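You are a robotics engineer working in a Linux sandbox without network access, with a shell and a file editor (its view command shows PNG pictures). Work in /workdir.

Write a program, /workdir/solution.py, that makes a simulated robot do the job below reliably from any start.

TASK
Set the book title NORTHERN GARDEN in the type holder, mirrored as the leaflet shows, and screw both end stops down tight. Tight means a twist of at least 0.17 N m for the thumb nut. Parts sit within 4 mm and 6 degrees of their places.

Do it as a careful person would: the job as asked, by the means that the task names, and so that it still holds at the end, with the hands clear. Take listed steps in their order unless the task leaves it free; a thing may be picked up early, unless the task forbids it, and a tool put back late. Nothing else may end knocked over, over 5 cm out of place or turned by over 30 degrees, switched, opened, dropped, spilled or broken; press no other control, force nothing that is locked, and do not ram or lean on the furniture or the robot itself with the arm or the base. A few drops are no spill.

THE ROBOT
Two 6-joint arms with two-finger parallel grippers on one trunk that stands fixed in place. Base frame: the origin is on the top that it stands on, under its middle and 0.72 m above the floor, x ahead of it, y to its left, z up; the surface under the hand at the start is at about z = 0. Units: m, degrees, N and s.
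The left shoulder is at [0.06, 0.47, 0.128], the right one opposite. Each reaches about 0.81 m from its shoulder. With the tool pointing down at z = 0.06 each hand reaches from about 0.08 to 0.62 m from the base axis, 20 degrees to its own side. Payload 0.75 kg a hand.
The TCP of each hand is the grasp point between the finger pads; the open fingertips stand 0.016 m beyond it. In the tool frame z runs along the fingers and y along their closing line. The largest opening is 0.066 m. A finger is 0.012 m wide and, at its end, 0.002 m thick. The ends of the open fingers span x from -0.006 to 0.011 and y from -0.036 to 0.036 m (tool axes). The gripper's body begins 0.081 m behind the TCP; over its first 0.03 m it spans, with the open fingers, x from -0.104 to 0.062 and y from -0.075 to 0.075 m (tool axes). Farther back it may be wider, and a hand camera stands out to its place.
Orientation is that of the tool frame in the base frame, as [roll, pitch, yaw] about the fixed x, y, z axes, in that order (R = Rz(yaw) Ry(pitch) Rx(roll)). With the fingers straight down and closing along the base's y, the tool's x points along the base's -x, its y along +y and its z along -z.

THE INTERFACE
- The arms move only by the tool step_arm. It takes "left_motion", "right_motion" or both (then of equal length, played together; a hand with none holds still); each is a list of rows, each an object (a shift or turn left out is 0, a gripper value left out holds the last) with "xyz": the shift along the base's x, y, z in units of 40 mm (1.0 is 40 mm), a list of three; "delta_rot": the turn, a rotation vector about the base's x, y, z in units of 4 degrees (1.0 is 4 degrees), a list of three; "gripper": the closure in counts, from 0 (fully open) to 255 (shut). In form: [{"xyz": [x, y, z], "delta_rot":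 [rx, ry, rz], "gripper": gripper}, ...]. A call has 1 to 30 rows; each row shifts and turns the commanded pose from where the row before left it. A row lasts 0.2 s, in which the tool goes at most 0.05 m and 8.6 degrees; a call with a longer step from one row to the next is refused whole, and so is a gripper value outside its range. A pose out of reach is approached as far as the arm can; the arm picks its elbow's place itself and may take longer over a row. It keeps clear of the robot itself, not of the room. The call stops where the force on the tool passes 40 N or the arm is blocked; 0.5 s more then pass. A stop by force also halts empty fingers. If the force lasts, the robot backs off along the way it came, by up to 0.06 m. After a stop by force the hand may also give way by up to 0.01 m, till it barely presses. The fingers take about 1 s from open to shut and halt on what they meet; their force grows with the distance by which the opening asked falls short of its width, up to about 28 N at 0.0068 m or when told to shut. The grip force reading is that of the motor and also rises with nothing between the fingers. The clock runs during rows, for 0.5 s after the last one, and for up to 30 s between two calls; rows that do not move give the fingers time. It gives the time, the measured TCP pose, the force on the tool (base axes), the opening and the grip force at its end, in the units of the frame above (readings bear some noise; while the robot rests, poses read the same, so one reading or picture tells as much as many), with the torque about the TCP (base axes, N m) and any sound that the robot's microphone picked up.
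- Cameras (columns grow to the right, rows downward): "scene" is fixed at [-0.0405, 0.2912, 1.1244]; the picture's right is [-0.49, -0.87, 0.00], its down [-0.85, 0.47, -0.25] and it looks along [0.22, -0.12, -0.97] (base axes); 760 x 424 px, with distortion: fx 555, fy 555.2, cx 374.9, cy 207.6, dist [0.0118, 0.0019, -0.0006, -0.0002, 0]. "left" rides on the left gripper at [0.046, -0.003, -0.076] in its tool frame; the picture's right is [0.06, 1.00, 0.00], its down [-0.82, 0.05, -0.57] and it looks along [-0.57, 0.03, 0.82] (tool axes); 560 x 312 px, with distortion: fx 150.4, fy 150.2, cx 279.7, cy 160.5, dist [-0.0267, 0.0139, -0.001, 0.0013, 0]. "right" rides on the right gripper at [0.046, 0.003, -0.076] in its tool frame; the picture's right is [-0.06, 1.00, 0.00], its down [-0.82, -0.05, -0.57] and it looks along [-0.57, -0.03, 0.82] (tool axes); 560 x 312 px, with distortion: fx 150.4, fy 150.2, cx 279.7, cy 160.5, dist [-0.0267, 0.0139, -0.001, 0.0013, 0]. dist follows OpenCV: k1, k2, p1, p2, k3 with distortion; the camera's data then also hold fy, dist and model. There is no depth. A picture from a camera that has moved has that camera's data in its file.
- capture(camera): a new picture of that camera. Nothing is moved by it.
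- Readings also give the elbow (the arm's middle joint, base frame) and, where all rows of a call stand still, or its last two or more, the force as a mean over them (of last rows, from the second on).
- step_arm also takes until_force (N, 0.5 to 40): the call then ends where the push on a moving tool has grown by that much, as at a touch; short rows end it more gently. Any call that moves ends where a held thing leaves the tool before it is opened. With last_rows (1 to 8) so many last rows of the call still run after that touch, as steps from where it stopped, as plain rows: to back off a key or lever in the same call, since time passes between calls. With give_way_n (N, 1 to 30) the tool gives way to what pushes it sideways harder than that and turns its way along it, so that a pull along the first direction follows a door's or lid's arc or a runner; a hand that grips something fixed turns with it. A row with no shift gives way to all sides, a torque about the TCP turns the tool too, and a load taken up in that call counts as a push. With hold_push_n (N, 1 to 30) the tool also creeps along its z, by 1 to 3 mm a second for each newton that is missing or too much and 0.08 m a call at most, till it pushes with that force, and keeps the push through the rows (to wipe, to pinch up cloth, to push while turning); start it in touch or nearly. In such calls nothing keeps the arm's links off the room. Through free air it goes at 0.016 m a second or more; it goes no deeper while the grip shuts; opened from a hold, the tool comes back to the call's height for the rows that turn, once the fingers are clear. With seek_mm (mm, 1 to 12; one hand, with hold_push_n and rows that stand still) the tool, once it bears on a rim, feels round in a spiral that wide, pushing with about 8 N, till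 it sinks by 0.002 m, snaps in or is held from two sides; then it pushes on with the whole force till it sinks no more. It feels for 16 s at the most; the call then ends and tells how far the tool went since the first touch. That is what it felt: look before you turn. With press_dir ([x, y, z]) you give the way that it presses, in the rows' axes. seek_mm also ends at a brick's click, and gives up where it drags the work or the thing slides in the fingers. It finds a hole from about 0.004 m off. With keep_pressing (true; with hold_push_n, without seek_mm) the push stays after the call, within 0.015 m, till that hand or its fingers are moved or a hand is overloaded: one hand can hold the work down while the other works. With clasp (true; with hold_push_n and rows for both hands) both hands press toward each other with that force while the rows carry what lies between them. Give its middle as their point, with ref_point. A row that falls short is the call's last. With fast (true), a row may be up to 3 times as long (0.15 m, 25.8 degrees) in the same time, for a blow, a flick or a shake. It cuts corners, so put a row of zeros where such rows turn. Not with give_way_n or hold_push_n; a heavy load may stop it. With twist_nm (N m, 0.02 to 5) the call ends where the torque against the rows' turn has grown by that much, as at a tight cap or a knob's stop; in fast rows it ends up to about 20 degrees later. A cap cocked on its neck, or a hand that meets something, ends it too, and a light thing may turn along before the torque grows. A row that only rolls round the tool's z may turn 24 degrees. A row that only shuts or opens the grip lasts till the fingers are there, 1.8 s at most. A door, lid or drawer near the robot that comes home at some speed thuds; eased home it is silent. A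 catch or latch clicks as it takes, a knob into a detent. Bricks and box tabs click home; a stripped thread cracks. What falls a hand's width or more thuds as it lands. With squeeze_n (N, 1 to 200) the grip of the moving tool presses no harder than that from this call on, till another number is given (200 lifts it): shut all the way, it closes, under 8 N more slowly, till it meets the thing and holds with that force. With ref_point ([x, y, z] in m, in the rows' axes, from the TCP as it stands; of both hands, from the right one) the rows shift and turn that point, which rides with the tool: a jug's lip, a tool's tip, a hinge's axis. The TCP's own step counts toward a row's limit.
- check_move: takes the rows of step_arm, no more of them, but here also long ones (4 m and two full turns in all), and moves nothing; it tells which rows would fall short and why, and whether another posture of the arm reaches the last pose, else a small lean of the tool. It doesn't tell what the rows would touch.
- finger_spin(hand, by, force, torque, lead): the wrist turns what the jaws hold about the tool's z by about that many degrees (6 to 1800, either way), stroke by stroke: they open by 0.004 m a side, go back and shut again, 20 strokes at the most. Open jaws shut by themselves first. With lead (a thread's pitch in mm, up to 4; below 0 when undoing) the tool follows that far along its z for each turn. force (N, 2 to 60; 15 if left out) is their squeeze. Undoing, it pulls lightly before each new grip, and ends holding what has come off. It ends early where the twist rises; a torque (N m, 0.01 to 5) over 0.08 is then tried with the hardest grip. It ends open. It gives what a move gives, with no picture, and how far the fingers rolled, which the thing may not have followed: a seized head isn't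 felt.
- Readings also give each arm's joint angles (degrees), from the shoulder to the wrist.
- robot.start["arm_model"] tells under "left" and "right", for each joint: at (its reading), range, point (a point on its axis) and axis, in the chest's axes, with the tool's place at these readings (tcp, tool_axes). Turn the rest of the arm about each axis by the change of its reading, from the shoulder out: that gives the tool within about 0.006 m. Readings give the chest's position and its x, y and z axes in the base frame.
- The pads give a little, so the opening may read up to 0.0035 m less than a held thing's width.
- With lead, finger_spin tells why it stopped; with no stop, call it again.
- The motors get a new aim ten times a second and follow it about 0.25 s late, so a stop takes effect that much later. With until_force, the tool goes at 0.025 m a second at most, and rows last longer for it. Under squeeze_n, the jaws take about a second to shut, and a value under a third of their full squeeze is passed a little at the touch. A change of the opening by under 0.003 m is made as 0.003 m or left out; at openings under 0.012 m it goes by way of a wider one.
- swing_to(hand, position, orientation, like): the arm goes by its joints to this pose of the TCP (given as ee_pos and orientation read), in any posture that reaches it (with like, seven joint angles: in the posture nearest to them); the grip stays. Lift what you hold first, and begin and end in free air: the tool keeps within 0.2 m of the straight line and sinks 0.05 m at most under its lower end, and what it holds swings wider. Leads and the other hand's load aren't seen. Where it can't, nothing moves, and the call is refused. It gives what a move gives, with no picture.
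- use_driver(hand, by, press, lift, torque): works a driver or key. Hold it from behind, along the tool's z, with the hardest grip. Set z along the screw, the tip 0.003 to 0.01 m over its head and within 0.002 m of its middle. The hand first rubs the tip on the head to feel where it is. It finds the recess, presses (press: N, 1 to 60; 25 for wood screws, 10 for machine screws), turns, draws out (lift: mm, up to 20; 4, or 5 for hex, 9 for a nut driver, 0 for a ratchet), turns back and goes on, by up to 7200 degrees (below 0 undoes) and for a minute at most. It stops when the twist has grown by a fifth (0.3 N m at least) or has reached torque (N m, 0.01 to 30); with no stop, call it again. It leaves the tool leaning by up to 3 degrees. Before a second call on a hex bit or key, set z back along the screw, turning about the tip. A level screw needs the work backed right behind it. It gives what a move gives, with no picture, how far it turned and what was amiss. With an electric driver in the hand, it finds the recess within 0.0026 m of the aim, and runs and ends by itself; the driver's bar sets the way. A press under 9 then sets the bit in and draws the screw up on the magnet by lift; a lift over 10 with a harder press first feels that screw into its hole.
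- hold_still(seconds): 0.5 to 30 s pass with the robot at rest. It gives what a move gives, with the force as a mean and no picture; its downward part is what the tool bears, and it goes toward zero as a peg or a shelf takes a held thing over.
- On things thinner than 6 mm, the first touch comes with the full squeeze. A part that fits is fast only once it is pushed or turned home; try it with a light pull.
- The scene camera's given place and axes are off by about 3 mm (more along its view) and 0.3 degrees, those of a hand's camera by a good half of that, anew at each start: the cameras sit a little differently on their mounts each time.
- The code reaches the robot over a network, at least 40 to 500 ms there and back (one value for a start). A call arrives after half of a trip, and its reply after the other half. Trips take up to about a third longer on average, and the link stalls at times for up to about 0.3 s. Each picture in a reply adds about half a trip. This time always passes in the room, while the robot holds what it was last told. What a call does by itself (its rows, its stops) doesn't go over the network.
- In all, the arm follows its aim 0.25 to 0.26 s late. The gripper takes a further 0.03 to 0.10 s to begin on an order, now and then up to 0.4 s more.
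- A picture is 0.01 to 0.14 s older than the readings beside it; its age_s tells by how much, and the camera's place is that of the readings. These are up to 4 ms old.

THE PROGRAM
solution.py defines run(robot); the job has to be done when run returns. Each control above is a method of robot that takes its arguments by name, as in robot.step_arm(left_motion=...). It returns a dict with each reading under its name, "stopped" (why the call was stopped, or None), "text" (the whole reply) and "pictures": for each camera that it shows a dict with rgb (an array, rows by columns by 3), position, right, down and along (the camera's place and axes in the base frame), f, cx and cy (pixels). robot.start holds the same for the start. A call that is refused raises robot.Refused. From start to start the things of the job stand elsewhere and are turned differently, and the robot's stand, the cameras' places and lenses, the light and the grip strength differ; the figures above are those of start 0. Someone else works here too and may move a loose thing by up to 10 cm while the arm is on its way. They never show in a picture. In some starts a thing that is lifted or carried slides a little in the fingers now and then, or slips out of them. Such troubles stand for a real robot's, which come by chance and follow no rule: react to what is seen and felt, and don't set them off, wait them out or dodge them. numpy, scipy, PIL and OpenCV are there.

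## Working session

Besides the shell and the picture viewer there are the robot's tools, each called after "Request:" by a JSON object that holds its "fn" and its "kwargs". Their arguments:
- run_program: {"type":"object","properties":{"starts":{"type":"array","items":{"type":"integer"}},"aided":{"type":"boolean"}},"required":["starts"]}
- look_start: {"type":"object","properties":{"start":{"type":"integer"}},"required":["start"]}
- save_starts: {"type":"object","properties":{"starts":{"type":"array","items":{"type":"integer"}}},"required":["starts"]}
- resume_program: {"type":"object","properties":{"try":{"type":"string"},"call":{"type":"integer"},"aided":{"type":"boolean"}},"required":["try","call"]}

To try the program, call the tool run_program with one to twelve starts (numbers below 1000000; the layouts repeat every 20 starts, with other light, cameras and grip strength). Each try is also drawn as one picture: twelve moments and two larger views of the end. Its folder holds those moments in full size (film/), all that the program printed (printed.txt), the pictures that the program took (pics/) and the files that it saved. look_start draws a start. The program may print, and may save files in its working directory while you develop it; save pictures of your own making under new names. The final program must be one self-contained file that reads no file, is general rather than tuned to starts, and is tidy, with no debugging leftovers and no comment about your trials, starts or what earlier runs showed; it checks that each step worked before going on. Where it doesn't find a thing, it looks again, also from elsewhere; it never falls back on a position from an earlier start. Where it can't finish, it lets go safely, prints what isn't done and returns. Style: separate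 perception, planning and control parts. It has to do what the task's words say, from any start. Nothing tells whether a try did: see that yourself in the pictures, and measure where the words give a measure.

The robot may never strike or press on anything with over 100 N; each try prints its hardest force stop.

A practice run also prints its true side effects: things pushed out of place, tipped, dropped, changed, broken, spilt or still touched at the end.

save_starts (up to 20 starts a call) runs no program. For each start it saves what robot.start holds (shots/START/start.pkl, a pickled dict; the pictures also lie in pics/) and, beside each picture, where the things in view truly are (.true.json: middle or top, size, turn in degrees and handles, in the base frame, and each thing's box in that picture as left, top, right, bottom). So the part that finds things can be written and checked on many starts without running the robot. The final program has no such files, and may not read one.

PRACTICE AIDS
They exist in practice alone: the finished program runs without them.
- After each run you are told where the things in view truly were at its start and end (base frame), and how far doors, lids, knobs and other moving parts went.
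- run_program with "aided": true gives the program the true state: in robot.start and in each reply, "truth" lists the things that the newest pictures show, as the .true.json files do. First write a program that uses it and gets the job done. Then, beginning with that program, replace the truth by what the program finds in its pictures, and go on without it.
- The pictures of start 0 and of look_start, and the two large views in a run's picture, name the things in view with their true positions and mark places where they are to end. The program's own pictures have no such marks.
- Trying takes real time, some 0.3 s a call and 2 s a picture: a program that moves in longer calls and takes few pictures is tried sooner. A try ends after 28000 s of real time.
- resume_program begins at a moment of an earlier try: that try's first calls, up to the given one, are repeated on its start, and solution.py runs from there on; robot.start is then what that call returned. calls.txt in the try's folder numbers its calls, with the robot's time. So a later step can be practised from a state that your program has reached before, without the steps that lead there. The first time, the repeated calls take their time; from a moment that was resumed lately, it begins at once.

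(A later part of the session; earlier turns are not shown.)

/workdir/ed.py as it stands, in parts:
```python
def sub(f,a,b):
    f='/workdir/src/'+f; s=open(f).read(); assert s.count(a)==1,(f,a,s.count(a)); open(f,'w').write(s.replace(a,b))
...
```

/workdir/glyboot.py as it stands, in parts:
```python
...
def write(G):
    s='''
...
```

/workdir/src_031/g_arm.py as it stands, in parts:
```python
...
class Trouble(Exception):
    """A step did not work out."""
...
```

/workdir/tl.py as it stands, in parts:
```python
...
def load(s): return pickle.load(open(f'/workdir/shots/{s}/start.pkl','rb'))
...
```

View /workdir/v/leaf.png

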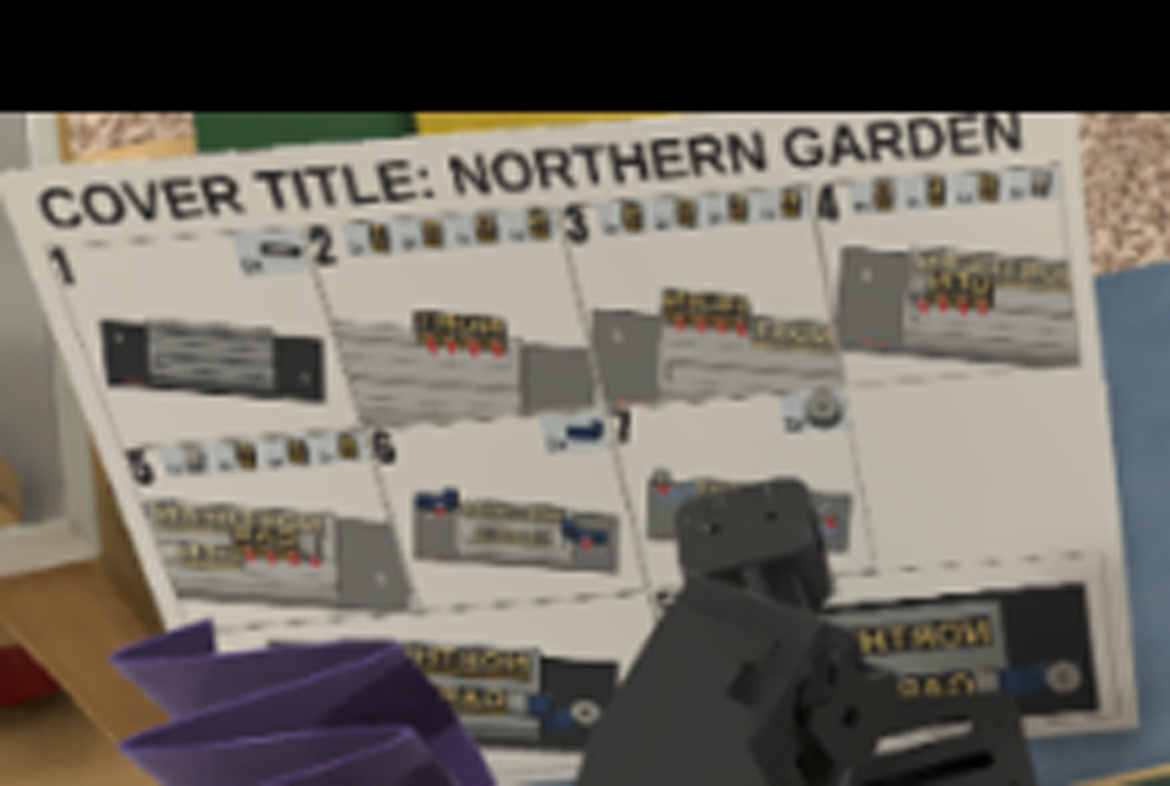

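```bash
cd /workdir && cp solution.py final_031.py && head -20 rc.py; grep -l check_move *.py; grep -h -i -B1 -A3 'out of reach' runs/02[0-4]_*/trace.txt | grep -v checkpoint | awk '{$1=$1};1' | cut -c1-150 | head -12; python - <<'EOF'
import pickle,glob
n=0
for f in sorted(glob.glob('/workdir/runs/02[1-4]*/log.pkl')):
    for e in pickle.load(open(f,'rb'))['log']:
        t=e['r'].get('text','')
        if 'out of reach' in t:
            s=[k for k in e['kw'] if 'motion' in k][0][:-7]
            print(f[14:26],e['n'],s,e['r'][s+'_ee_pos'],e['r'][s+'_orientation'],e['r'][s+'_joint angles'],[l[:150] for l in t.split('\n') if 'out of reach' in l]); n+=1
            if n>8: raise SystemExit
EOF
```

```text
# rc.py START k k ... : crops of the ring views
from dv import *
S=devmod(); ims=[]
for a in sys.argv[1:]:
    s,k=a.split(':'); D=pickle.load(open(f'drops_020_start{s}.pkl','rb')); d=D[int(k)]; row=[]
    for v in d['views'][:7]:
        V=S.View(v['pic']); u=V.project(S.apply(S.inverse(v['cam']),[d.get('place',d['drop'])]))[0].astype(int).clip(0,[559,311])
        im=up(cv2.copyMakeBorder((255*(v['pic']['rgb']/255.)**.7).astype('u1'),30,30,30,30,0)[u[1]:u[1]+60,u[0]:u[0]+60],3.5); cv2.putText(im,f"{a}{d['name']}",(2,14),0,.5,(255,255,255)); row.append(im)
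    ims+=row+[0*row[0]]*(7-len(row))
save('a',grid(ims,7))
[233] RING 9 [220. 20. 50.]
[233] ring a place is out of reach
[233] TROUBLE 10 a place is out of reach
[233] Traceback (most recent call last):
File "solution.py", line 1717, in _main
_, arm, hold = min(opts, key=lambda o: o[0]); job.pick(job.use(arm), t, hold, t.shape.grip)
--
File "solution.py", line 1135, in route
raise Trouble("a place is out of reach")
<run_path>.Trouble: a place is out of reach

During handling of the above exception, another exception occurred:
022_start37/ 2060 right [0.3054, -0.2401, 0.1101] [-178.3, 15.0, 48.1] [42.9, 9.7, 0.0, 101.9, 0.4, 83.4, 174.9] ['right hand out of reach, approached as far as the arm can: row 6 (row 6: joint 6 at its end (1 is at the shoulder); short by 0.006 m and 5.0 degrees)']
022_start37/ 2218 right [0.3094, -0.2401, 0.1109] [-178.4, 16.9, 48.0] [42.6, 11.4, 0.0, 99.8, 0.0, 85.7, 174.9] ['right hand out of reach, approached as far as the arm can: row 5 (row 5: joint 6 at its end (1 is at the shoulder); short by 0.004 m and 3.0 degrees)']
023_start34/ 493 left [0.1205, 0.3477, 0.1032] [-178.7, 2.5, -152.4] [67.4, -41.5, 0.0, 148.8, -2.6, 71.6, 95.7] ["left hand out of reach, approached as far as the arm can: row 20 (row 20: the arm would meet the robot's body; short by 0.016 m and 1.0 degrees)"]
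023_start34/ 513 left [0.1449, 0.4318, 0.1145] [176.3, -1.2, 119.4] [32.5, -54.0, 0.0, 151.4, -3.9, 81.9, -27.6] ["left hand out of reach, approached as far as the arm can: row 16 (row 16: the arm would meet the robot's body; short by 0.019 m and 1.0 degrees)"]
023_start34/ 527 left [0.1382, 0.3438, 0.0956] [-179.2, 2.2, -147.1] [61.2, -37.2, 0.0, 148.3, -2.4, 68.3, 94.9] ["left hand out of reach, approached as far as the arm can: row 20 (row 20: the arm would meet the robot's body; short by 0.009 m and 1.0 degrees)"]
024_start21/ 745 right [0.1342, -0.3559, 0.1045] [-179.9, 4.1, -69.2] [51.9, -42.7, 0.0, 149.2, 3.6, 71.4, -60.0] ["right hand out of reach, approached as far as the arm can: row 18 (row 18: the arm would meet the robot's body; short by 0.008 m and 1.0 degrees)"]
024_start23/ 357 left [0.2052, 0.1332, 0.1122] [173.9, 16.2, -56.8] [62.5, 15.1, 0.0, 94.2, 7.7, 86.2, -175.0] ['left hand out of reach, approached as far as the arm can: row 5 (row 5: joint 6 at its end (1 is at the shoulder); short by 0.006 m and 4.0 degrees)']
```

```bash
cd /workdir && cat > solution.py <<'EOF'
import numpy as np, re
from scipy.spatial.transform import Rotation as R
def run(robot):
    s=robot.start; side='left'
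    p=np.array(s[side+'_ee_pos']); r=R.from_euler('xyz',s[side+'_orientation'],degrees=True)
    out=[]
    for y in (0,60,120,200,280):
        for x in (0,30,60,90,120):
            line=''
            for yaw in (0,90,-90,-180):
                g=R.from_euler('z',yaw,degrees=True)*R.from_matrix(np.diag([-1.,1,-1]))
                turn=(R.from_matrix(np.diag([-1.,1,-1]))*r.inv()).as_rotvec(degrees=True)
                up=np.array([.2,.2,.12])
                rows=[{'xyz':((up-p)/.04).tolist(),'delta_rot':(turn/4).tolist()},{'delta_rot':[0,0,yaw/8]},{'delta_rot':[0,0,yaw/8]},
                      {'xyz':((np.array([x/1e3,y/1e3,.12])-up)/.04).tolist()},{'xyz':[0,0,-.1/.04]}]
                t=robot.check_move(left_motion=rows)['text']
                out.append(f'{x} {y} {yaw}: {t}')
                line+=' '+('ok' if 'short' not in t else 'B' if 'body' in t else 'J' if 'joint' in t else '?')
            print(f'({x},{y})'+line,end=' | ')
        print()
    open('out.txt','w').write('\n'.join(out))
EOF
```

```text
(no output)
```

Request:
{"fn": "resume_program", "kwargs": {"try": "031_start66", "call": 1}}

```text
start 66: the program ran to its end; ended at 32 s after 100 calls; force stops 0; side effects: none; picture: runs/032_start66/film.png
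truly, at the start (base frame, m): type holder middle [0.22, 0.015, 0.024], turned -90.0 degrees; brass letter middle [0.175, 0.2, 0.02], turned -90.0 degrees; brass letter middle [0.175, -0.22, 0.02], turned -90.0 degrees; brass letter middle [0.175, 0.35, 0.02], turned -90.0 degrees; brass letter middle [0.175, -0.17, 0.02], turned -90.0 degrees; brass letter middle [0.175, -0.32, 0.02], turned -90.0 degrees; brass letter middle [0.305, 0.25, 0.02], turned -90.0 degrees; brass letter middle [0.24, 0.3, 0.02], turned -90.0 degrees; brass letter middle [0.24, 0.35, 0.02], turned -90.0 degrees; blank spacer middle [0.24, 0.2, 0.018], turned -90.0 degrees; brass letter middle [0.175, -0.27, 0.02], turned -90.0 degrees; brass letter middle [0.305, 0.2, 0.02], turned -90.0 degrees; brass letter middle [0.305, -0.22, 0.02], turned -90.0 degrees; brass letter middle [0.24, -0.17, 0.02], turned -90.0 degrees; brass letter middle [0.24, -0.27, 0.02], turned -90.0 degrees; brass letter middle [0.24, -0.32, 0.02], turned -90.0 degrees
truly, at the end (base frame, m): type holder middle [0.22, 0.015, 0.024], turned -90.0 degrees; brass letter middle [0.175, 0.2, 0.02], turned -90.0 degrees; brass letter middle [0.175, -0.22, 0.02], turned -90.0 degrees; brass letter middle [0.175, 0.35, 0.02], turned -90.0 degrees; brass letter middle [0.175, -0.17, 0.02], turned -90.0 degrees; brass letter middle [0.175, -0.32, 0.02], turned -90.0 degrees; brass letter middle [0.305, 0.25, 0.02], turned -90.0 degrees; brass letter middle [0.24, 0.3, 0.02], turned -90.0 degrees; brass letter middle [0.24, 0.35, 0.02], turned -90.0 degrees; blank spacer middle [0.24, 0.2, 0.018], turned -90.0 degrees; brass letter middle [0.175, -0.27, 0.02], turned -90.0 degrees; brass letter middle [0.305, 0.2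, 0.02], turned -90.0 degrees; brass letter middle [0.305, -0.22, 0.02], turned -90.0 degrees; brass letter middle [0.24, -0.17, 0.02], turned -90.0 degrees; brass letter middle [0.24, -0.27, 0.02], turned -90.0 degrees; brass letter middle [0.24, -0.32, 0.02], turned -90.0 degrees
(0,0) B B B B | (30,0) B B B B | (60,0) B B B B | (90,0) B B B B | (120,0) B B B B | 
(0,60) B B B B | (30,60) B B B B | (60,60) B B B B | (90,60) B B B B | (120,60) B B B B | 
(0,120) B B B B | (30,120) B B B B | (60,120) B B B B | (90,120) B B B B | (120,120) B B B B | 
(0,200) B B B B | (30,200) B B B B | (60,200) B B B B | (90,200) B B B B | (120,200) B B B B | 
(0,280) B B B B | (30,280) B B B B | (60,280) B B B B | (90,280) B B B B | (120,280) ok ok ok ok |
```

```bash
cd /workdir && cp final_031.py solution.py && grep -E '^(30 60 0|90 200 0|120 120 0|120 0 0|120 200 0|120 200 90|120 280 0):' -A3 runs/032_start66/out.txt | cut -c1-420 | head -24
```

```text
120 0 0: left hand would fall short: row 4, 5 (row 4: the arm would meet the robot's body; short by 0.089 m and 0.0 degrees; no clear posture reaches the last pose from here; it does with the tool turned by [-21.0, 21.0, -1.0] degrees about the base axes)
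120 0 90: left hand would fall short: row 4, 5 (row 4: the arm would meet the robot's body; short by 0.091 m and 0.0 degrees; no clear posture reaches the last pose from here; it does with the tool turned by [-21.0, 21.0, 0.0] degrees about the base axes)
120 0 -90: left hand would fall short: row 4, 5 (row 4: the arm would meet the robot's body; short by 0.08 m and 0.0 degrees; no clear posture reaches the last pose from here; it does with the tool turned by [0.0, 15.0, 0.0] degrees about the base axes)
120 0 -180: left hand would fall short: row 4, 5 (row 4: the arm would meet the robot's body; short by 0.085 m and 0.0 degrees; no clear posture reaches the last pose from here; it does with the tool turned by [0.0, 15.0, 0.0] degrees about the base axes)
--
30 60 0: left hand would fall short: row 4, 5 (row 4: the arm would meet the robot's body; short by 0.141 m and 0.0 degrees; no clear posture reaches the last pose from here)
30 60 90: left hand would fall short: row 4, 5 (row 4: the arm would meet the robot's body; short by 0.14 m and 0.0 degrees; no clear posture reaches the last pose from here)
30 60 -90: left hand would fall short: row 4, 5 (row 4: the arm would meet the robot's body; short by 0.134 m and 0.0 degrees; no clear posture reaches the last pose from here)
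30 60 -180: left hand would fall short: row 4, 5 (row 4: the arm would meet the robot's body; short by 0.136 m and 0.0 degrees; no clear posture reaches the last pose from here)
--
120 120 0: left hand would fall short: row 4, 5 (row 4: the arm would meet the robot's body; short by 0.029 m and 0.0 degrees; no clear posture reaches the last pose from here; it does with the tool turned by [-11.0, 11.0, 0.0] degrees about the base axes)
120 120 90: left hand would fall short: row 4, 5 (row 4: the arm would meet the robot's body; short by 0.029 m and 0.0 degrees; no clear posture reaches the last pose from here; it does with the tool turned by [-11.0, 11.0, 0.0] degrees about the base axes)
120 120 -90: left hand would fall short: row 4, 5 (row 4: the arm would meet the robot's body; short by 0.022 m and 0.0 degrees; no clear posture reaches the last pose from here; it does with the tool turned by [0.0, 15.0, 0.0] degrees about the base axes)
120 120 -180: left hand would fall short: row 4, 5 (row 4: the arm would meet the robot's body; short by 0.024 m and 0.0 degrees; no clear posture reaches the last pose from here; it does with the tool turned by [-11.0, 11.0, 0.0] degrees about the base axes)
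--
90 200 0: left hand would fall short: row 4, 5 (row 4: the arm would meet the robot's body; short by 0.036 m and 0.0 degrees; no clear posture reaches the last pose from here; it does with the tool turned by [-11.0, 11.0, 0.0] degrees about the base axes)
90 200 90: left hand would fall short: row 4, 5 (row 4: the arm would meet the robot's body; short by 0.038 m and 0.0 degrees; no clear posture reaches the last pose from here; it does with the tool turned by [-11.0, 11.0, 0.0] degrees about the base axes)
90 200 -90: left hand would fall short: row 4, 5 (row 4: the arm would meet the robot's body; short by 0.031 m and 0.0 degrees; no clear posture reaches the last pose from here; it does with the tool turned by [0.0, 15.0, 0.0] degrees about the base axes)
90 200 -180: left hand would fall short: row 4, 5 (row 4: the arm would meet the robot's body; short by 0.033 m and 0.0 degrees; no clear posture reaches the last pose from here; it does with the tool turned by [-11.0, 11.0, 0.0] degrees about the base axes)
120 200 0: left hand would fall short: row 4, 5 (row 4: the arm would meet the robot's body; short by 0.006 m and 0.0 degrees; no clear posture reaches the last pose from here; it does with the tool turned by [-15.0, 0.0, 0.0] degrees about the base axes)
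120 200 90: left hand would fall short: row 4, 5 (row 4: the arm would meet the robot's body; short by 0.006 m and 0.0 degrees; no clear posture reaches the last pose from here; it does with the tool turned by [-15.0, 0.0, 0.0] degrees about the base axes)
120 200 -90: left hand would fall short: row 5 (row 5: the arm would meet the robot's body; short by 0.063 m and 0.0 degrees; no clear posture reaches the last pose from here; it does with the tool turned by [0.0, 15.0, 0.0] degrees about the base axes)
120 200 -180: left hand would fall short: row 5 (row 5: the arm would meet the robot's body; short by 0.091 m and 0.0 degrees; no clear posture reaches the last pose from here; it does with the tool turned by [-15.0, 0.0, 0.0] degrees about the base axes)
0 280 0: left hand would fall short: row 4, 5 (row 4: the arm would meet the robot's body; short by 0.127 m and 0.0 degrees; no clear posture reaches the last pose from here)
```

```bash
cd /workdir && grep -h -o "the held thing left the tool.\{0,60\}" -r runs/027_start42/trace.txt | head -1; PYTHONPATH=. python -c "
from ed import *
sub('g_arm.py','''        if self.stopped:
            raise Trouble(\"the arm was stopped on its way\")
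''','''        if self.stopped:
            slipped = \"left the tool\" in self.stopped
            raise Trouble(\"a part slipped out of the fingers\" if slipped else \"the arm was stopped on its way\")
''')
" && python fin.py && diff solution.py final_031.py; cp solution.py final_033.py
```

```text
the held thing left the tool; the commanded pose is now the measured one
2329 lines; >120: 0 >130: 0 max 120
1729,1730c1729
<             slipped = "left the tool" in self.stopped
<             raise Trouble("a part slipped out of the fingers" if slipped else "the arm was stopped on its way")
---
>             raise Trouble("the arm was stopped on its way")
```

Request:
{"fn": "run_program", "kwargs": {"starts": [74,75,76,77,78,79,80,81,82,83,84,85]}}

```text
start 74: the program ran to its end; ended at 1370 s after 709 calls; force stops 0; side effects: none; picture: runs/033_start74/film.png
truly, at the start (base frame, m): type holder middle [0.22, 0.015, 0.024], turned -90.0 degrees; brass letter middle [0.175, 0.2, 0.02], turned -90.0 degrees; brass letter middle [0.175, -0.22, 0.02], turned -90.0 degrees; brass letter middle [0.175, 0.35, 0.02], turned -90.0 degrees; brass letter middle [0.175, -0.17, 0.02], turned -90.0 degrees; brass letter middle [0.175, -0.32, 0.02], turned -90.0 degrees; brass letter middle [0.305, 0.25, 0.02], turned -90.0 degrees; brass letter middle [0.24, 0.3, 0.02], turned -90.0 degrees; brass letter middle [0.24, 0.35, 0.02], turned -90.0 degrees; blank spacer middle [0.24, 0.2, 0.018], turned -90.0 degrees; brass letter middle [0.175, -0.27, 0.02], turned -90.0 degrees; brass letter middle [0.305, 0.2, 0.02], turned -90.0 degrees; brass letter middle [0.305, -0.22, 0.02], turned -90.0 degrees; brass letter middle [0.24, -0.17, 0.02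], turned -90.0 degrees; brass letter middle [0.24, -0.27, 0.02], turned -90.0 degrees; brass letter middle [0.24, -0.32, 0.02], turned -90.0 degrees
truly, at the end (base frame, m): type holder middle [0.221, 0.017, 0.024], turned -90.0 degrees; brass letter middle [0.2, 0.06, 0.043], turned -90.0 degrees; brass letter middle [0.241, -0.025, 0.043], turned -90.0 degrees; brass letter middle [0.241, -0.007, 0.043], turned -90.0 degrees; brass letter middle [0.241, 0.009, 0.043], turned -90.0 degrees; brass letter middle [0.241, 0.026, 0.043], turned -90.0 degrees; brass letter middle [0.2, 0.044, 0.043], turned -90.0 degrees; brass letter middle [0.241, 0.058, 0.043], turned -90.0 degrees; brass letter middle [0.241, 0.076, 0.043], turned -90.0 degrees; blank spacer middle [0.2, -0.043, 0.041], turned -90.0 degrees; brass letter middle [0.2, -0.026, 0.043], turned -90.0 degrees; brass letter middle [0.2, -0.007, 0.043], turned -90.0 degrees; brass letter middle [0.2, 0.01, 0.043], turned -90.0 degrees; brass letter middle [0.2, 0.027, 0.043], turned -90.0 degrees; brass letter middle [0.241, 0.042, 0.043], turned -90.0 degrees; brass letter middle [0.241, -0.043, 0.043], turned -90.0 degrees
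The far nut is down; its twist reads 0.31 N m.
The near nut is down; its twist reads 0.30 N m.
The title is set and both stops are tight.

start 75: the program ran to its end; ended at 1421 s after 692 calls; force stops 0; side effects: none; picture: runs/033_start75/film.png
truly, at the start (base frame, m): type holder middle [0.22, 0.015, 0.024], turned -90.0 degrees; brass letter middle [0.175, 0.2, 0.02], turned -90.0 degrees; brass letter middle [0.175, -0.22, 0.02], turned -90.0 degrees; brass letter middle [0.175, 0.35, 0.02], turned -90.0 degrees; brass letter middle [0.175, -0.17, 0.02], turned -90.0 degrees; brass letter middle [0.175, -0.32, 0.02], turned -90.0 degrees; brass letter middle [0.305, 0.25, 0.02], turned -90.0 degrees; brass letter middle [0.24, 0.3, 0.02], turned -90.0 degrees; brass letter middle [0.24, 0.35, 0.02], turned -90.0 degrees; blank spacer middle [0.24, 0.2, 0.018], turned -90.0 degrees; brass letter middle [0.175, -0.27, 0.02], turned -90.0 degrees; brass letter middle [0.305, 0.2, 0.02], turned -90.0 degrees; brass letter middle [0.305, -0.22, 0.02], turned -90.0 degrees; brass letter middle [0.24, -0.17, 0.02], turned -90.0 degrees; brass letter middle [0.24, -0.27, 0.02], turned -90.0 degrees; brass letter middle [0.24, -0.32, 0.02], turned -90.0 degrees
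truly, at the end (base frame, m): type holder middle [0.221, 0.017, 0.024], turned -90.0 degrees; brass letter middle [0.2, 0.061, 0.043], turned -90.0 degrees; brass letter middle [0.241, -0.025, 0.043], turned -90.0 degrees; brass letter middle [0.241, -0.007, 0.043], turned -90.0 degrees; brass letter middle [0.241, 0.009, 0.043], turned -90.0 degrees; brass letter middle [0.241, 0.026, 0.043], turned 90.0 degrees; brass letter middle [0.2, 0.044, 0.043], turned -90.0 degrees; brass letter middle [0.241, 0.058, 0.043], turned -90.0 degrees; brass letter middle [0.241, 0.076, 0.043], turned -90.0 degrees; blank spacer middle [0.2, -0.043, 0.041], turned -90.0 degrees; brass letter middle [0.2, -0.025, 0.043], turned -90.0 degrees; brass letter middle [0.2, -0.007, 0.043], turned -90.0 degrees; brass letter middle [0.2, 0.011, 0.043], turned -90.0 degrees; brass letter middle [0.2, 0.028, 0.043], turned -90.0 degrees; brass letter middle [0.241, 0.042, 0.043], turned -90.0 degrees; brass letter middle [0.241, -0.043, 0.043], turned -90.0 degrees
Trouble with sort 5 of the far row: a part slipped out of the fingers.
The far nut is down; its twist reads 0.36 N m.
The near nut is down; its twist reads 0.30 N m.
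The title is set and both stops are tight.

start 76: the program ran to its end; ended at 1182 s after 589 calls; force stops 0; side effects: none; picture: runs/033_start76/film.png
truly, at the start (base frame, m): type holder middle [0.22, 0.015, 0.024], turned -90.0 degrees; brass letter middle [0.175, 0.2, 0.02], turned -90.0 degrees; brass letter middle [0.175, -0.22, 0.02], turned -90.0 degrees; brass letter middle [0.175, 0.35, 0.02], turned -90.0 degrees; brass letter middle [0.175, -0.17, 0.02], turned -90.0 degrees; brass letter middle [0.175, -0.32, 0.02], turned -90.0 degrees; brass letter middle [0.305, 0.25, 0.02], turned -90.0 degrees; brass letter middle [0.24, 0.3, 0.02], turned -90.0 degrees; brass letter middle [0.24, 0.35, 0.02], turned -90.0 degrees; blank spacer middle [0.24, 0.2, 0.018], turned -90.0 degrees; brass letter middle [0.175, -0.27, 0.02], turned -90.0 degrees; brass letter middle [0.305, 0.2, 0.02], turned -90.0 degrees; brass letter middle [0.305, -0.22, 0.02], turned -90.0 degrees; brass letter middle [0.24, -0.17, 0.02], turned -90.0 degrees; brass letter middle [0.24, -0.27, 0.02], turned -90.0 degrees; brass letter middle [0.24, -0.32, 0.02], turned -90.0 degrees
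truly, at the end (base frame, m): type holder middle [0.218, 0.013, 0.024], turned -91.0 degrees; brass letter middle [0.199, 0.057, 0.043], turned -91.0 degrees; brass letter middle [0.238, -0.029, 0.043], turned -91.0 degrees; brass letter middle [0.238, -0.011, 0.043], turned -91.0 degrees; brass letter middle [0.239, 0.005, 0.043], turned -91.0 degrees; brass letter middle [0.239, 0.021, 0.043], turned -91.0 degrees; brass letter middle [0.198, 0.041, 0.043], turned -91.0 degrees; brass letter middle [0.239, 0.054, 0.043], turned -91.0 degrees; brass letter middle [0.24, 0.071, 0.043], turned -91.0 degrees; blank spacer middle [0.197, -0.046, 0.041], turned -91.0 degrees; brass letter middle [0.197, -0.029, 0.043], turned -91.0 degrees; brass letter middle [0.198, -0.011, 0.043], turned -91.0 degrees; brass letter middle [0.198, 0.007, 0.043], turned -91.0 degrees; brass letter middle [0.198, 0.024, 0.043], turned -91.0 degrees; brass letter middle [0.239, 0.038, 0.043], turned -91.0 degrees; brass letter middle [0.238, -0.048, 0.043], turned -91.0 degrees
The far nut is down; its twist reads 0.35 N m.
The near nut is down; its twist reads 0.39 N m.
The title is set and both stops are tight.

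start 77: the program ran to its end; ended at 1223 s after 577 calls; force stops 0; side effects: none; picture: runs/033_start77/film.png
truly, at the start (base frame, m): type holder middle [0.22, 0.015, 0.024], turned -90.0 degrees; brass letter middle [0.175, 0.2, 0.02], turned -90.0 degrees; brass letter middle [0.175, -0.22, 0.02], turned -90.0 degrees; brass letter middle [0.175, 0.35, 0.02], turned -90.0 degrees; brass letter middle [0.175, -0.17, 0.02], turned -90.0 degrees; brass letter middle [0.175, -0.32, 0.02], turned -90.0 degrees; brass letter middle [0.305, 0.25, 0.02], turned -90.0 degrees; brass letter middle [0.24, 0.3, 0.02], turned -90.0 degrees; brass letter middle [0.24, 0.35, 0.02], turned -90.0 degrees; blank spacer middle [0.24, 0.2, 0.018], turned -90.0 degrees; brass letter middle [0.175, -0.27, 0.02], turned -90.0 degrees; brass letter middle [0.305, 0.2, 0.02], turned -90.0 degrees; brass letter middle [0.305, -0.22, 0.02], turned -90.0 degrees; brass letter middle [0.24, -0.17, 0.02], turned -90.0 degrees; brass letter middle [0.24, -0.27, 0.02], turned -90.0 degrees; brass letter middle [0.24, -0.32, 0.02], turned -90.0 degrees
truly, at the end (base frame, m): type holder middle [0.22, 0.018, 0.024], turned -89.0 degrees; brass letter middle [0.198, 0.062, 0.043], turned -89.0 degrees; brass letter middle [0.241, -0.023, 0.043], turned -89.0 degrees; brass letter middle [0.24, -0.005, 0.043], turned -89.0 degrees; brass letter middle [0.24, 0.011, 0.043], turned -89.0 degrees; brass letter middle [0.24, 0.028, 0.043], turned -89.0 degrees; brass letter middle [0.198, 0.045, 0.043], turned -89.0 degrees; brass letter middle [0.239, 0.06, 0.043], turned -89.0 degrees; brass letter middle [0.239, 0.078, 0.043], turned -89.0 degrees; blank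 spacer middle [0.2, -0.042, 0.041], turned -89.0 degrees; brass letter middle [0.2, -0.025, 0.043], turned -89.0 degrees; brass letter middle [0.199, -0.006, 0.043], turned -89.0 degrees; brass letter middle [0.199, 0.012, 0.043], turned -89.0 degrees; brass letter middle [0.199, 0.029, 0.043], turned -89.0 degrees; brass letter middle [0.24, 0.044, 0.043], turned -89.0 degrees; brass letter middle [0.241, -0.041, 0.043], turned -89.0 degrees
The far nut is down; its twist reads 0.32 N m.
The near nut is down; its twist reads 0.32 N m.
The title is set and both stops are tight.

start 78: the program ran to its end; ended at 1198 s after 606 calls; force stops 0; side effects: none; picture: runs/033_start78/film.png
truly, at the start (base frame, m): type holder middle [0.22, 0.015, 0.024], turned -90.0 degrees; brass letter middle [0.175, 0.2, 0.02], turned -90.0 degrees; brass letter middle [0.175, -0.22, 0.02], turned -90.0 degrees; brass letter middle [0.175, 0.35, 0.02], turned -90.0 degrees; brass letter middle [0.175, -0.17, 0.02], turned -90.0 degrees; brass letter middle [0.175, -0.32, 0.02], turned -90.0 degrees; brass letter middle [0.305, 0.25, 0.02], turned -90.0 degrees; brass letter middle [0.24, 0.3, 0.02], turned -90.0 degrees; brass letter middle [0.24, 0.35, 0.02], turned -90.0 degrees; blank spacer middle [0.24, 0.2, 0.018], turned -90.0 degrees; brass letter middle [0.175, -0.27, 0.02], turned -90.0 degrees; brass letter middle [0.305, 0.2, 0.02], turned -90.0 degrees; brass letter middle [0.305, -0.22, 0.02], turned -90.0 degrees; brass letter middle [0.24, -0.17, 0.02], turned -90.0 degrees; brass letter middle [0.24, -0.27, 0.02], turned -90.0 degrees; brass letter middle [0.24, -0.32, 0.02], turned -90.0 degrees
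truly, at the end (base frame, m): type holder middle [0.219, 0.016, 0.024], turned -90.0 degrees; brass letter middle [0.198, 0.06, 0.043], turned -90.0 degrees; brass letter middle [0.24, -0.025, 0.043], turned -90.0 degrees; brass letter middle [0.24, -0.008, 0.043], turned -90.0 degrees; brass letter middle [0.24, 0.009, 0.043], turned -90.0 degrees; brass letter middle [0.24, 0.025, 0.043], turned -90.0 degrees; brass letter middle [0.198, 0.043, 0.043], turned -89.0 degrees; brass letter middle [0.239, 0.057, 0.043], turned -90.0 degrees; brass letter middle [0.239, 0.075, 0.043], turned -90.0 degrees; blank spacer middle [0.199, -0.044, 0.041], turned -90.0 degrees; brass letter middle [0.199, -0.026, 0.043], turned -89.0 degrees; brass letter middle [0.199, -0.008, 0.043], turned -89.0 degrees; brass letter middle [0.199, 0.01, 0.043], turned -89.0 degrees; brass letter middle [0.199, 0.027, 0.043], turned -89.0 degrees; brass letter middle [0.239, 0.041, 0.043], turned -90.0 degrees; brass letter middle [0.24, -0.044, 0.043], turned -90.0 degrees
Trouble with sort 2 of the far row: a part is not where it was.
The far nut is down; its twist reads 0.32 N m.
The near nut is down; its twist reads 0.36 N m.
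The title is set and both stops are tight.

start 79: the program ran to its end; ended at 1278 s after 634 calls; force stops 0; side effects: none; picture: runs/033_start79/film.png
truly, at the start (base frame, m): type holder middle [0.22, 0.015, 0.024], turned -90.0 degrees; brass letter middle [0.175, 0.2, 0.02], turned -90.0 degrees; brass letter middle [0.175, -0.22, 0.02], turned -90.0 degrees; brass letter middle [0.175, 0.35, 0.02], turned -90.0 degrees; brass letter middle [0.175, -0.17, 0.02], turned -90.0 degrees; brass letter middle [0.175, -0.32, 0.02], turned -90.0 degrees; brass letter middle [0.305, 0.25, 0.02], turned -90.0 degrees; brass letter middle [0.24, 0.3, 0.02], turned -90.0 degrees; brass letter middle [0.24, 0.35, 0.02], turned -90.0 degrees; blank spacer middle [0.24, 0.2, 0.018], turned -90.0 degrees; brass letter middle [0.175, -0.27, 0.02], turned -90.0 degrees; brass letter middle [0.305, 0.2, 0.02], turned -90.0 degrees; brass letter middle [0.305, -0.22, 0.02], turned -90.0 degrees; brass letter middle [0.24, -0.17, 0.02], turned -90.0 degrees; brass letter middle [0.24, -0.27, 0.02], turned -90.0 degrees; brass letter middle [0.24, -0.32, 0.02], turned -90.0 degrees
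truly, at the end (base frame, m): type holder middle [0.216, 0.009, 0.024], turned -91.0 degrees; brass letter middle [0.197, 0.054, 0.043], turned -91.0 degrees; brass letter middle [0.236, -0.032, 0.043], turned -91.0 degrees; brass letter middle [0.237, -0.014, 0.043], turned -91.0 degrees; brass letter middle [0.237, 0.002, 0.043], turned -91.0 degrees; brass letter middle [0.237, 0.018, 0.043], turned -91.0 degrees; brass letter middle [0.197, 0.037, 0.043], turned -91.0 degrees; brass letter middle [0.238, 0.051, 0.043], turned -91.0 degrees; brass letter middle [0.238, 0.069, 0.043], turned -91.0 degrees; blank spacer middle [0.195, -0.05, 0.041], turned -91.0 degrees; brass letter middle [0.195, -0.033, 0.043], turned -91.0 degrees; brass letter middle [0.195, -0.014, 0.043], turned -91.0 degrees; brass letter middle [0.196, 0.004, 0.043], turned -91.0 degrees; brass letter middle [0.196, 0.021, 0.043], turned -91.0 degrees; brass letter middle [0.237, 0.035, 0.043], turned -91.0 degrees; brass letter middle [0.236, -0.051, 0.043], turned -91.0 degrees
Trouble with sort 1 of the far row: a part is not where it was.
The far nut is down; its twist reads 0.29 N m.
The near nut is down; its twist reads 0.38 N m.
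The title is set and both stops are tight.

start 80: the program ran to its end; ended at 1253 s after 635 calls; force stops 0; side effects: none; picture: runs/033_start80/film.png
truly, at the start (base frame, m): type holder middle [0.22, 0.015, 0.024], turned -90.0 degrees; brass letter middle [0.175, 0.2, 0.02], turned -90.0 degrees; brass letter middle [0.175, -0.22, 0.02], turned -90.0 degrees; brass letter middle [0.175, 0.35, 0.02], turned -90.0 degrees; brass letter middle [0.175, -0.17, 0.02], turned -90.0 degrees; brass letter middle [0.175, -0.32, 0.02], turned -90.0 degrees; brass letter middle [0.305, 0.25, 0.02], turned -90.0 degrees; brass letter middle [0.24, 0.3, 0.02], turned -90.0 degrees; brass letter middle [0.24, 0.35, 0.02], turned -90.0 degrees; blank spacer middle [0.24, 0.2, 0.018], turned -90.0 degrees; brass letter middle [0.175, -0.27, 0.02], turned -90.0 degrees; brass letter middle [0.305, 0.2, 0.02], turned -90.0 degrees; brass letter middle [0.305, -0.22, 0.02], turned -90.0 degrees; brass letter middle [0.24, -0.17, 0.02], turned -90.0 degrees; brass letter middle [0.24, -0.27, 0.02], turned -90.0 degrees; brass letter middle [0.24, -0.32, 0.02], turned -90.0 degrees
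truly, at the end (base frame, m): type holder middle [0.221, 0.016, 0.024], turned -90.0 degrees; brass letter middle [0.2, 0.06, 0.043], turned -90.0 degrees; brass letter middle [0.242, -0.025, 0.043], turned -90.0 degrees; brass letter middle [0.241, -0.007, 0.043], turned -90.0 degrees; brass letter middle [0.241, 0.009, 0.043], turned -90.0 degrees; brass letter middle [0.241, 0.026, 0.043], turned -90.0 degrees; brass letter middle [0.2, 0.044, 0.043], turned -90.0 degrees; brass letter middle [0.241, 0.058, 0.043], turned -90.0 degrees; brass letter middle [0.241, 0.076, 0.043], turned -90.0 degrees; blank spacer middle [0.2, -0.043, 0.041], turned -90.0 degrees; brass letter middle [0.201, -0.026, 0.043], turned -90.0 degrees; brass letter middle [0.2, -0.008, 0.043], turned -90.0 degrees; brass letter middle [0.2, 0.01, 0.043], turned -90.0 degrees; brass letter middle [0.2, 0.027, 0.043], turned -90.0 degrees; brass letter middle [0.241, 0.042, 0.043], turned -90.0 degrees; brass letter middle [0.241, -0.043, 0.043], turned -90.0 degrees
Trouble with sort 2 of the near row: a part is not where it was.
The far nut is down; its twist reads 0.28 N m.
The near nut is down; its twist reads 0.30 N m.
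The title is set and both stops are tight.

start 81: the program ran to its end; ended at 1100 s after 562 calls; force stops 0; side effects: none; picture: runs/033_start81/film.png
truly, at the start (base frame, m): type holder middle [0.22, 0.015, 0.024], turned -90.0 degrees; brass letter middle [0.175, 0.2, 0.02], turned -90.0 degrees; brass letter middle [0.175, -0.22, 0.02], turned -90.0 degrees; brass letter middle [0.175, 0.35, 0.02], turned -90.0 degrees; brass letter middle [0.175, -0.17, 0.02], turned -90.0 degrees; brass letter middle [0.175, -0.32, 0.02], turned -90.0 degrees; brass letter middle [0.305, 0.25, 0.02], turned -90.0 degrees; brass letter middle [0.24, 0.3, 0.02], turned -90.0 degrees; brass letter middle [0.24, 0.35, 0.02], turned -90.0 degrees; blank spacer middle [0.24, 0.2, 0.018], turned -90.0 degrees; brass letter middle [0.175, -0.27, 0.02], turned -90.0 degrees; brass letter middle [0.305, 0.2, 0.02], turned -90.0 degrees; brass letter middle [0.305, -0.22, 0.02], turned -90.0 degrees; brass letter middle [0.24, -0.17, 0.02], turned -90.0 degrees; brass letter middle [0.24, -0.27, 0.02], turned -90.0 degrees; brass letter middle [0.24, -0.32, 0.02], turned -90.0 degrees
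truly, at the end (base frame, m): type holder middle [0.218, 0.016, 0.024], turned -90.0 degrees; brass letter middle [0.197, 0.06, 0.043], turned -90.0 degrees; brass letter middle [0.238, -0.026, 0.043], turned -90.0 degrees; brass letter middle [0.238, -0.008, 0.043], turned -90.0 degrees; brass letter middle [0.238, 0.008, 0.043], turned -90.0 degrees; brass letter middle [0.238, 0.025, 0.043], turned -90.0 degrees; brass letter middle [0.197, 0.043, 0.043], turned -90.0 degrees; brass letter middle [0.238, 0.058, 0.043], turned -91.0 degrees; brass letter middle [0.238, 0.076, 0.043], turned -91.0 degrees; blank spacer middle [0.198, -0.044, 0.041], turned -90.0 degrees; brass letter middle [0.198, -0.027, 0.043], turned -90.0 degrees; brass letter middle [0.198, -0.008, 0.043], turned -90.0 degrees; brass letter middle [0.197, 0.009, 0.043], turned -90.0 degrees; brass letter middle [0.197, 0.027, 0.043], turned -90.0 degrees; brass letter middle [0.238, 0.041, 0.043], turned -90.0 degrees; brass letter middle [0.239, -0.044, 0.043], turned -90.0 degrees
Trouble with sort 8 of the far row: a part is not where it was.
The far nut is down; its twist reads 0.34 N m.
The near nut is down; its twist reads 0.30 N m.
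The title is set and both stops are tight.

start 82: the program ran to its end; ended at 1315 s after 628 calls; force stops 0; side effects: none; picture: runs/033_start82/film.png
truly, at the start (base frame, m): type holder middle [0.22, 0.015, 0.024], turned -90.0 degrees; brass letter middle [0.175, 0.2, 0.02], turned -90.0 degrees; brass letter middle [0.175, -0.22, 0.02], turned -90.0 degrees; brass letter middle [0.175, 0.35, 0.02], turned -90.0 degrees; brass letter middle [0.175, -0.17, 0.02], turned -90.0 degrees; brass letter middle [0.175, -0.32, 0.02], turned -90.0 degrees; brass letter middle [0.305, 0.25, 0.02], turned -90.0 degrees; brass letter middle [0.24, 0.3, 0.02], turned -90.0 degrees; brass letter middle [0.24, 0.35, 0.02], turned -90.0 degrees; blank spacer middle [0.24, 0.2, 0.018], turned -90.0 degrees; brass letter middle [0.175, -0.27, 0.02], turned -90.0 degrees; brass letter middle [0.305, 0.2, 0.02], turned -90.0 degrees; brass letter middle [0.305, -0.22, 0.02], turned -90.0 degrees; brass letter middle [0.24, -0.17, 0.02], turned -90.0 degrees; brass letter middle [0.24, -0.27, 0.02], turned -90.0 degrees; brass letter middle [0.24, -0.32, 0.02], turned -90.0 degrees
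truly, at the end (base frame, m): type holder middle [0.221, 0.016, 0.024], turned -90.0 degrees; brass letter middle [0.2, 0.06, 0.043], turned -90.0 degrees; brass letter middle [0.242, -0.025, 0.043], turned -90.0 degrees; brass letter middle [0.241, -0.007, 0.043], turned -90.0 degrees; brass letter middle [0.241, 0.009, 0.043], turned -90.0 degrees; brass letter middle [0.241, 0.025, 0.043], turned -90.0 degrees; brass letter middle [0.2, 0.044, 0.043], turned -90.0 degrees; brass letter middle [0.241, 0.058, 0.043], turned -90.0 degrees; brass letter middle [0.241, 0.077, 0.043], turned -89.0 degrees; blank spacer middle [0.2, -0.043, 0.041], turned -90.0 degrees; brass letter middle [0.2, -0.026, 0.043], turned -90.0 degrees; brass letter middle [0.2, -0.008, 0.043], turned -90.0 degrees; brass letter middle [0.2, 0.01, 0.043], turned -90.0 degrees; brass letter middle [0.2, 0.027, 0.043], turned -90.0 degrees; brass letter middle [0.241, 0.042, 0.043], turned -90.0 degrees; brass letter middle [0.241, -0.044, 0.043], turned -90.0 degrees
The far nut is down; its twist reads 0.30 N m.
The near nut is down; its twist reads 0.33 N m.
The title is set and both stops are tight.

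start 83: the program ran to its end; ended at 1414 s after 641 calls; force stops 0; side effects: none; picture: runs/033_start83/film.png
truly, at the start (base frame, m): type holder middle [0.22, 0.015, 0.024], turned -90.0 degrees; brass letter middle [0.175, 0.2, 0.02], turned -90.0 degrees; brass letter middle [0.175, -0.22, 0.02], turned -90.0 degrees; brass letter middle [0.175, -0.17, 0.02], turned -90.0 degrees; brass letter middle [0.175, -0.32, 0.02], turned -90.0 degrees; brass letter middle [0.305, 0.25, 0.02], turned -90.0 degrees; brass letter middle [0.24, 0.3, 0.02], turned -90.0 degrees; brass letter middle [0.24, 0.35, 0.02], turned -90.0 degrees; blank spacer middle [0.24, 0.2, 0.018], turned -90.0 degrees; brass letter middle [0.175, -0.27, 0.02], turned -90.0 degrees; brass letter middle [0.305, 0.2, 0.02], turned -90.0 degrees; brass letter middle [0.305, -0.22, 0.02], turned -90.0 degrees; brass letter middle [0.24, -0.17, 0.02], turned -90.0 degrees; brass letter middle [0.24, -0.27, 0.02], turned -90.0 degrees; brass letter middle [0.24, -0.32, 0.02], turned -90.0 degrees; blank spacer middle [0.175, 0.3, 0.018], turned -90.0 degrees
truly, at the end (base frame, m): type holder middle [0.218, 0.014, 0.024], turned -91.0 degrees; brass letter middle [0.198, 0.058, 0.043], turned -91.0 degrees; brass letter middle [0.238, -0.028, 0.043], turned -91.0 degrees; brass letter middle [0.238, -0.01, 0.043], turned -91.0 degrees; brass letter middle [0.238, 0.006, 0.043], turned -91.0 degrees; brass letter middle [0.238, 0.023, 0.043], turned -91.0 degrees; brass letter middle [0.198, 0.042, 0.043], turned -91.0 degrees; brass letter middle [0.239, 0.055, 0.043], turned -91.0 degrees; brass letter middle [0.239, 0.073, 0.043], turned -91.0 degrees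; blank spacer middle [0.197, -0.046, 0.041], turned -91.0 degrees; brass letter middle [0.197, -0.028, 0.043], turned -91.0 degrees; brass letter middle [0.197, -0.009, 0.043], turned -91.0 degrees; brass letter middle [0.197, 0.008, 0.043], turned -91.0 degrees; brass letter middle [0.198, 0.025, 0.043], turned -91.0 degrees; brass letter middle [0.239, 0.039, 0.043], turned -91.0 degrees; brass letter middle [0.238, -0.046, 0.043], turned -91.0 degrees
Trouble with sort 4 of the near row: a part slipped out of the fingers.
The far nut is down; its twist reads 0.36 N m.
The near nut is down; its twist reads 0.31 N m.
The title is set and both stops are tight.

start 84: the program ran to its end; ended at 1274 s after 613 calls; force stops 0; side effects: none; picture: runs/033_start84/film.png
truly, at the start (base frame, m): type holder middle [0.22, 0.015, 0.024], turned -90.0 degrees; brass letter middle [0.175, 0.2, 0.02], turned -90.0 degrees; brass letter middle [0.175, -0.22, 0.02], turned -90.0 degrees; brass letter middle [0.175, 0.35, 0.02], turned -90.0 degrees; brass letter middle [0.175, -0.17, 0.02], turned -90.0 degrees; brass letter middle [0.175, -0.32, 0.02], turned -90.0 degrees; brass letter middle [0.305, 0.25, 0.02], turned -90.0 degrees; brass letter middle [0.24, 0.3, 0.02], turned -90.0 degrees; brass letter middle [0.24, 0.35, 0.02], turned -90.0 degrees; blank spacer middle [0.24, 0.2, 0.018], turned -90.0 degrees; brass letter middle [0.175, -0.27, 0.02], turned -90.0 degrees; brass letter middle [0.305, 0.2, 0.02], turned -90.0 degrees; brass letter middle [0.305, -0.22, 0.02], turned -90.0 degrees; brass letter middle [0.24, -0.17, 0.02], turned -90.0 degrees; brass letter middle [0.24, -0.27, 0.02], turned -90.0 degrees; brass letter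 middle [0.24, -0.32, 0.02], turned -90.0 degrees
truly, at the end (base frame, m): type holder middle [0.218, 0.016, 0.024], turned -89.0 degrees; brass letter middle [0.197, 0.06, 0.043], turned -89.0 degrees; brass letter middle [0.24, -0.025, 0.043], turned -89.0 degrees; brass letter middle [0.239, -0.007, 0.043], turned -89.0 degrees; brass letter middle [0.239, 0.009, 0.043], turned -89.0 degrees; brass letter middle [0.239, 0.025, 0.043], turned -89.0 degrees; brass letter middle [0.197, 0.043, 0.043], turned -89.0 degrees; brass letter middle [0.238, 0.058, 0.043], turned -90.0 degrees; brass letter middle [0.239, 0.076, 0.043], turned -90.0 degrees; blank spacer middle [0.199, -0.043, 0.041], turned -89.0 degrees; brass letter middle [0.199, -0.026, 0.043], turned -89.0 degrees; brass letter middle [0.198, -0.008, 0.043], turned -89.0 degrees; brass letter middle [0.198, 0.01, 0.043], turned -89.0 degrees; brass letter middle [0.198, 0.027, 0.043], turned -89.0 degrees; brass letter middle [0.239, 0.042, 0.043], turned -89.0 degrees; brass letter middle [0.239, -0.044, 0.043], turned -89.0 degrees
The far nut is down; its twist reads 0.31 N m.
The near nut is down; its twist reads 0.30 N m.
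The title is set and both stops are tight.

start 85: the program ran to its end; ended at 1413 s after 622 calls; force stops 0; side effects: none; picture: runs/033_start85/film.png
truly, at the start (base frame, m): type holder middle [0.22, 0.015, 0.024], turned -90.0 degrees; brass letter middle [0.175, 0.2, 0.02], turned -90.0 degrees; brass letter middle [0.175, -0.22, 0.02], turned -90.0 degrees; brass letter middle [0.175, 0.35, 0.02], turned -90.0 degrees; brass letter middle [0.175, -0.17, 0.02], turned -90.0 degrees; brass letter middle [0.175, -0.32, 0.02], turned -90.0 degrees; brass letter middle [0.305, 0.25, 0.02], turned -90.0 degrees; brass letter middle [0.24, 0.3, 0.02], turned -90.0 degrees; brass letter middle [0.24, 0.35, 0.02], turned -90.0 degrees; blank spacer middle [0.24, 0.2, 0.018], turned -90.0 degrees; brass letter middle [0.175, -0.27, 0.02], turned -90.0 degrees; brass letter middle [0.305, 0.2, 0.02], turned -90.0 degrees; brass letter middle [0.305, -0.22, 0.02], turned -90.0 degrees; brass letter middle [0.24, -0.17, 0.02], turned -90.0 degrees; brass letter middle [0.24, -0.27, 0.02], turned -90.0 degrees; brass letter middle [0.24, -0.32, 0.02], turned -90.0 degrees
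truly, at the end (base frame, m): type holder middle [0.217, 0.012, 0.024], turned -91.0 degrees; brass letter middle [0.197, 0.056, 0.043], turned -91.0 degrees; brass letter middle [0.237, -0.03, 0.043], turned -91.0 degrees; brass letter middle [0.237, -0.012, 0.043], turned -91.0 degrees; brass letter middle [0.238, 0.004, 0.043], turned -91.0 degrees; brass letter middle [0.238, 0.021, 0.043], turned -91.0 degrees; brass letter middle [0.197, 0.04, 0.043], turned -91.0 degrees; brass letter middle [0.239, 0.053, 0.043], turned -92.0 degrees; brass letter middle [0.239, 0.071, 0.043], turned -91.0 degrees; blank spacer middle [0.196, -0.047, 0.041], turned -91.0 degrees; brass letter middle [0.196, -0.03, 0.043], turned -91.0 degrees; brass letter middle [0.197, -0.011, 0.043], turned -91.0 degrees; brass letter middle [0.197, 0.006, 0.043], turned -91.0 degrees; brass letter middle [0.197, 0.023, 0.043], turned -91.0 degrees; brass letter middle [0.238, 0.037, 0.043], turned -92.0 degrees; brass letter middle [0.237, -0.048, 0.043], turned -91.0 degrees
Trouble with sort 1 of the far row: a part is not where it was.
The far nut is down; its twist reads 0.30 N m.
The near nut is down; its twist reads 0.28 N m.
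The title is set and both stops are tight.
```

```bash
cd /workdir && cmp solution.py final_033.py && echo same && wc -l solution.py && python -m py_compile solution.py && ls runs | tail -15 && grep -nE "open\(|truth|pickle|imwrite|np\.load|np\.save" solution.py
```

```text
same
2328 solution.py
031_start72
031_start73
032_start66
033_start74
033_start75
033_start76
033_start77
033_start78
033_start79
033_start80
033_start81
033_start82
033_start83
033_start84
033_start85
```

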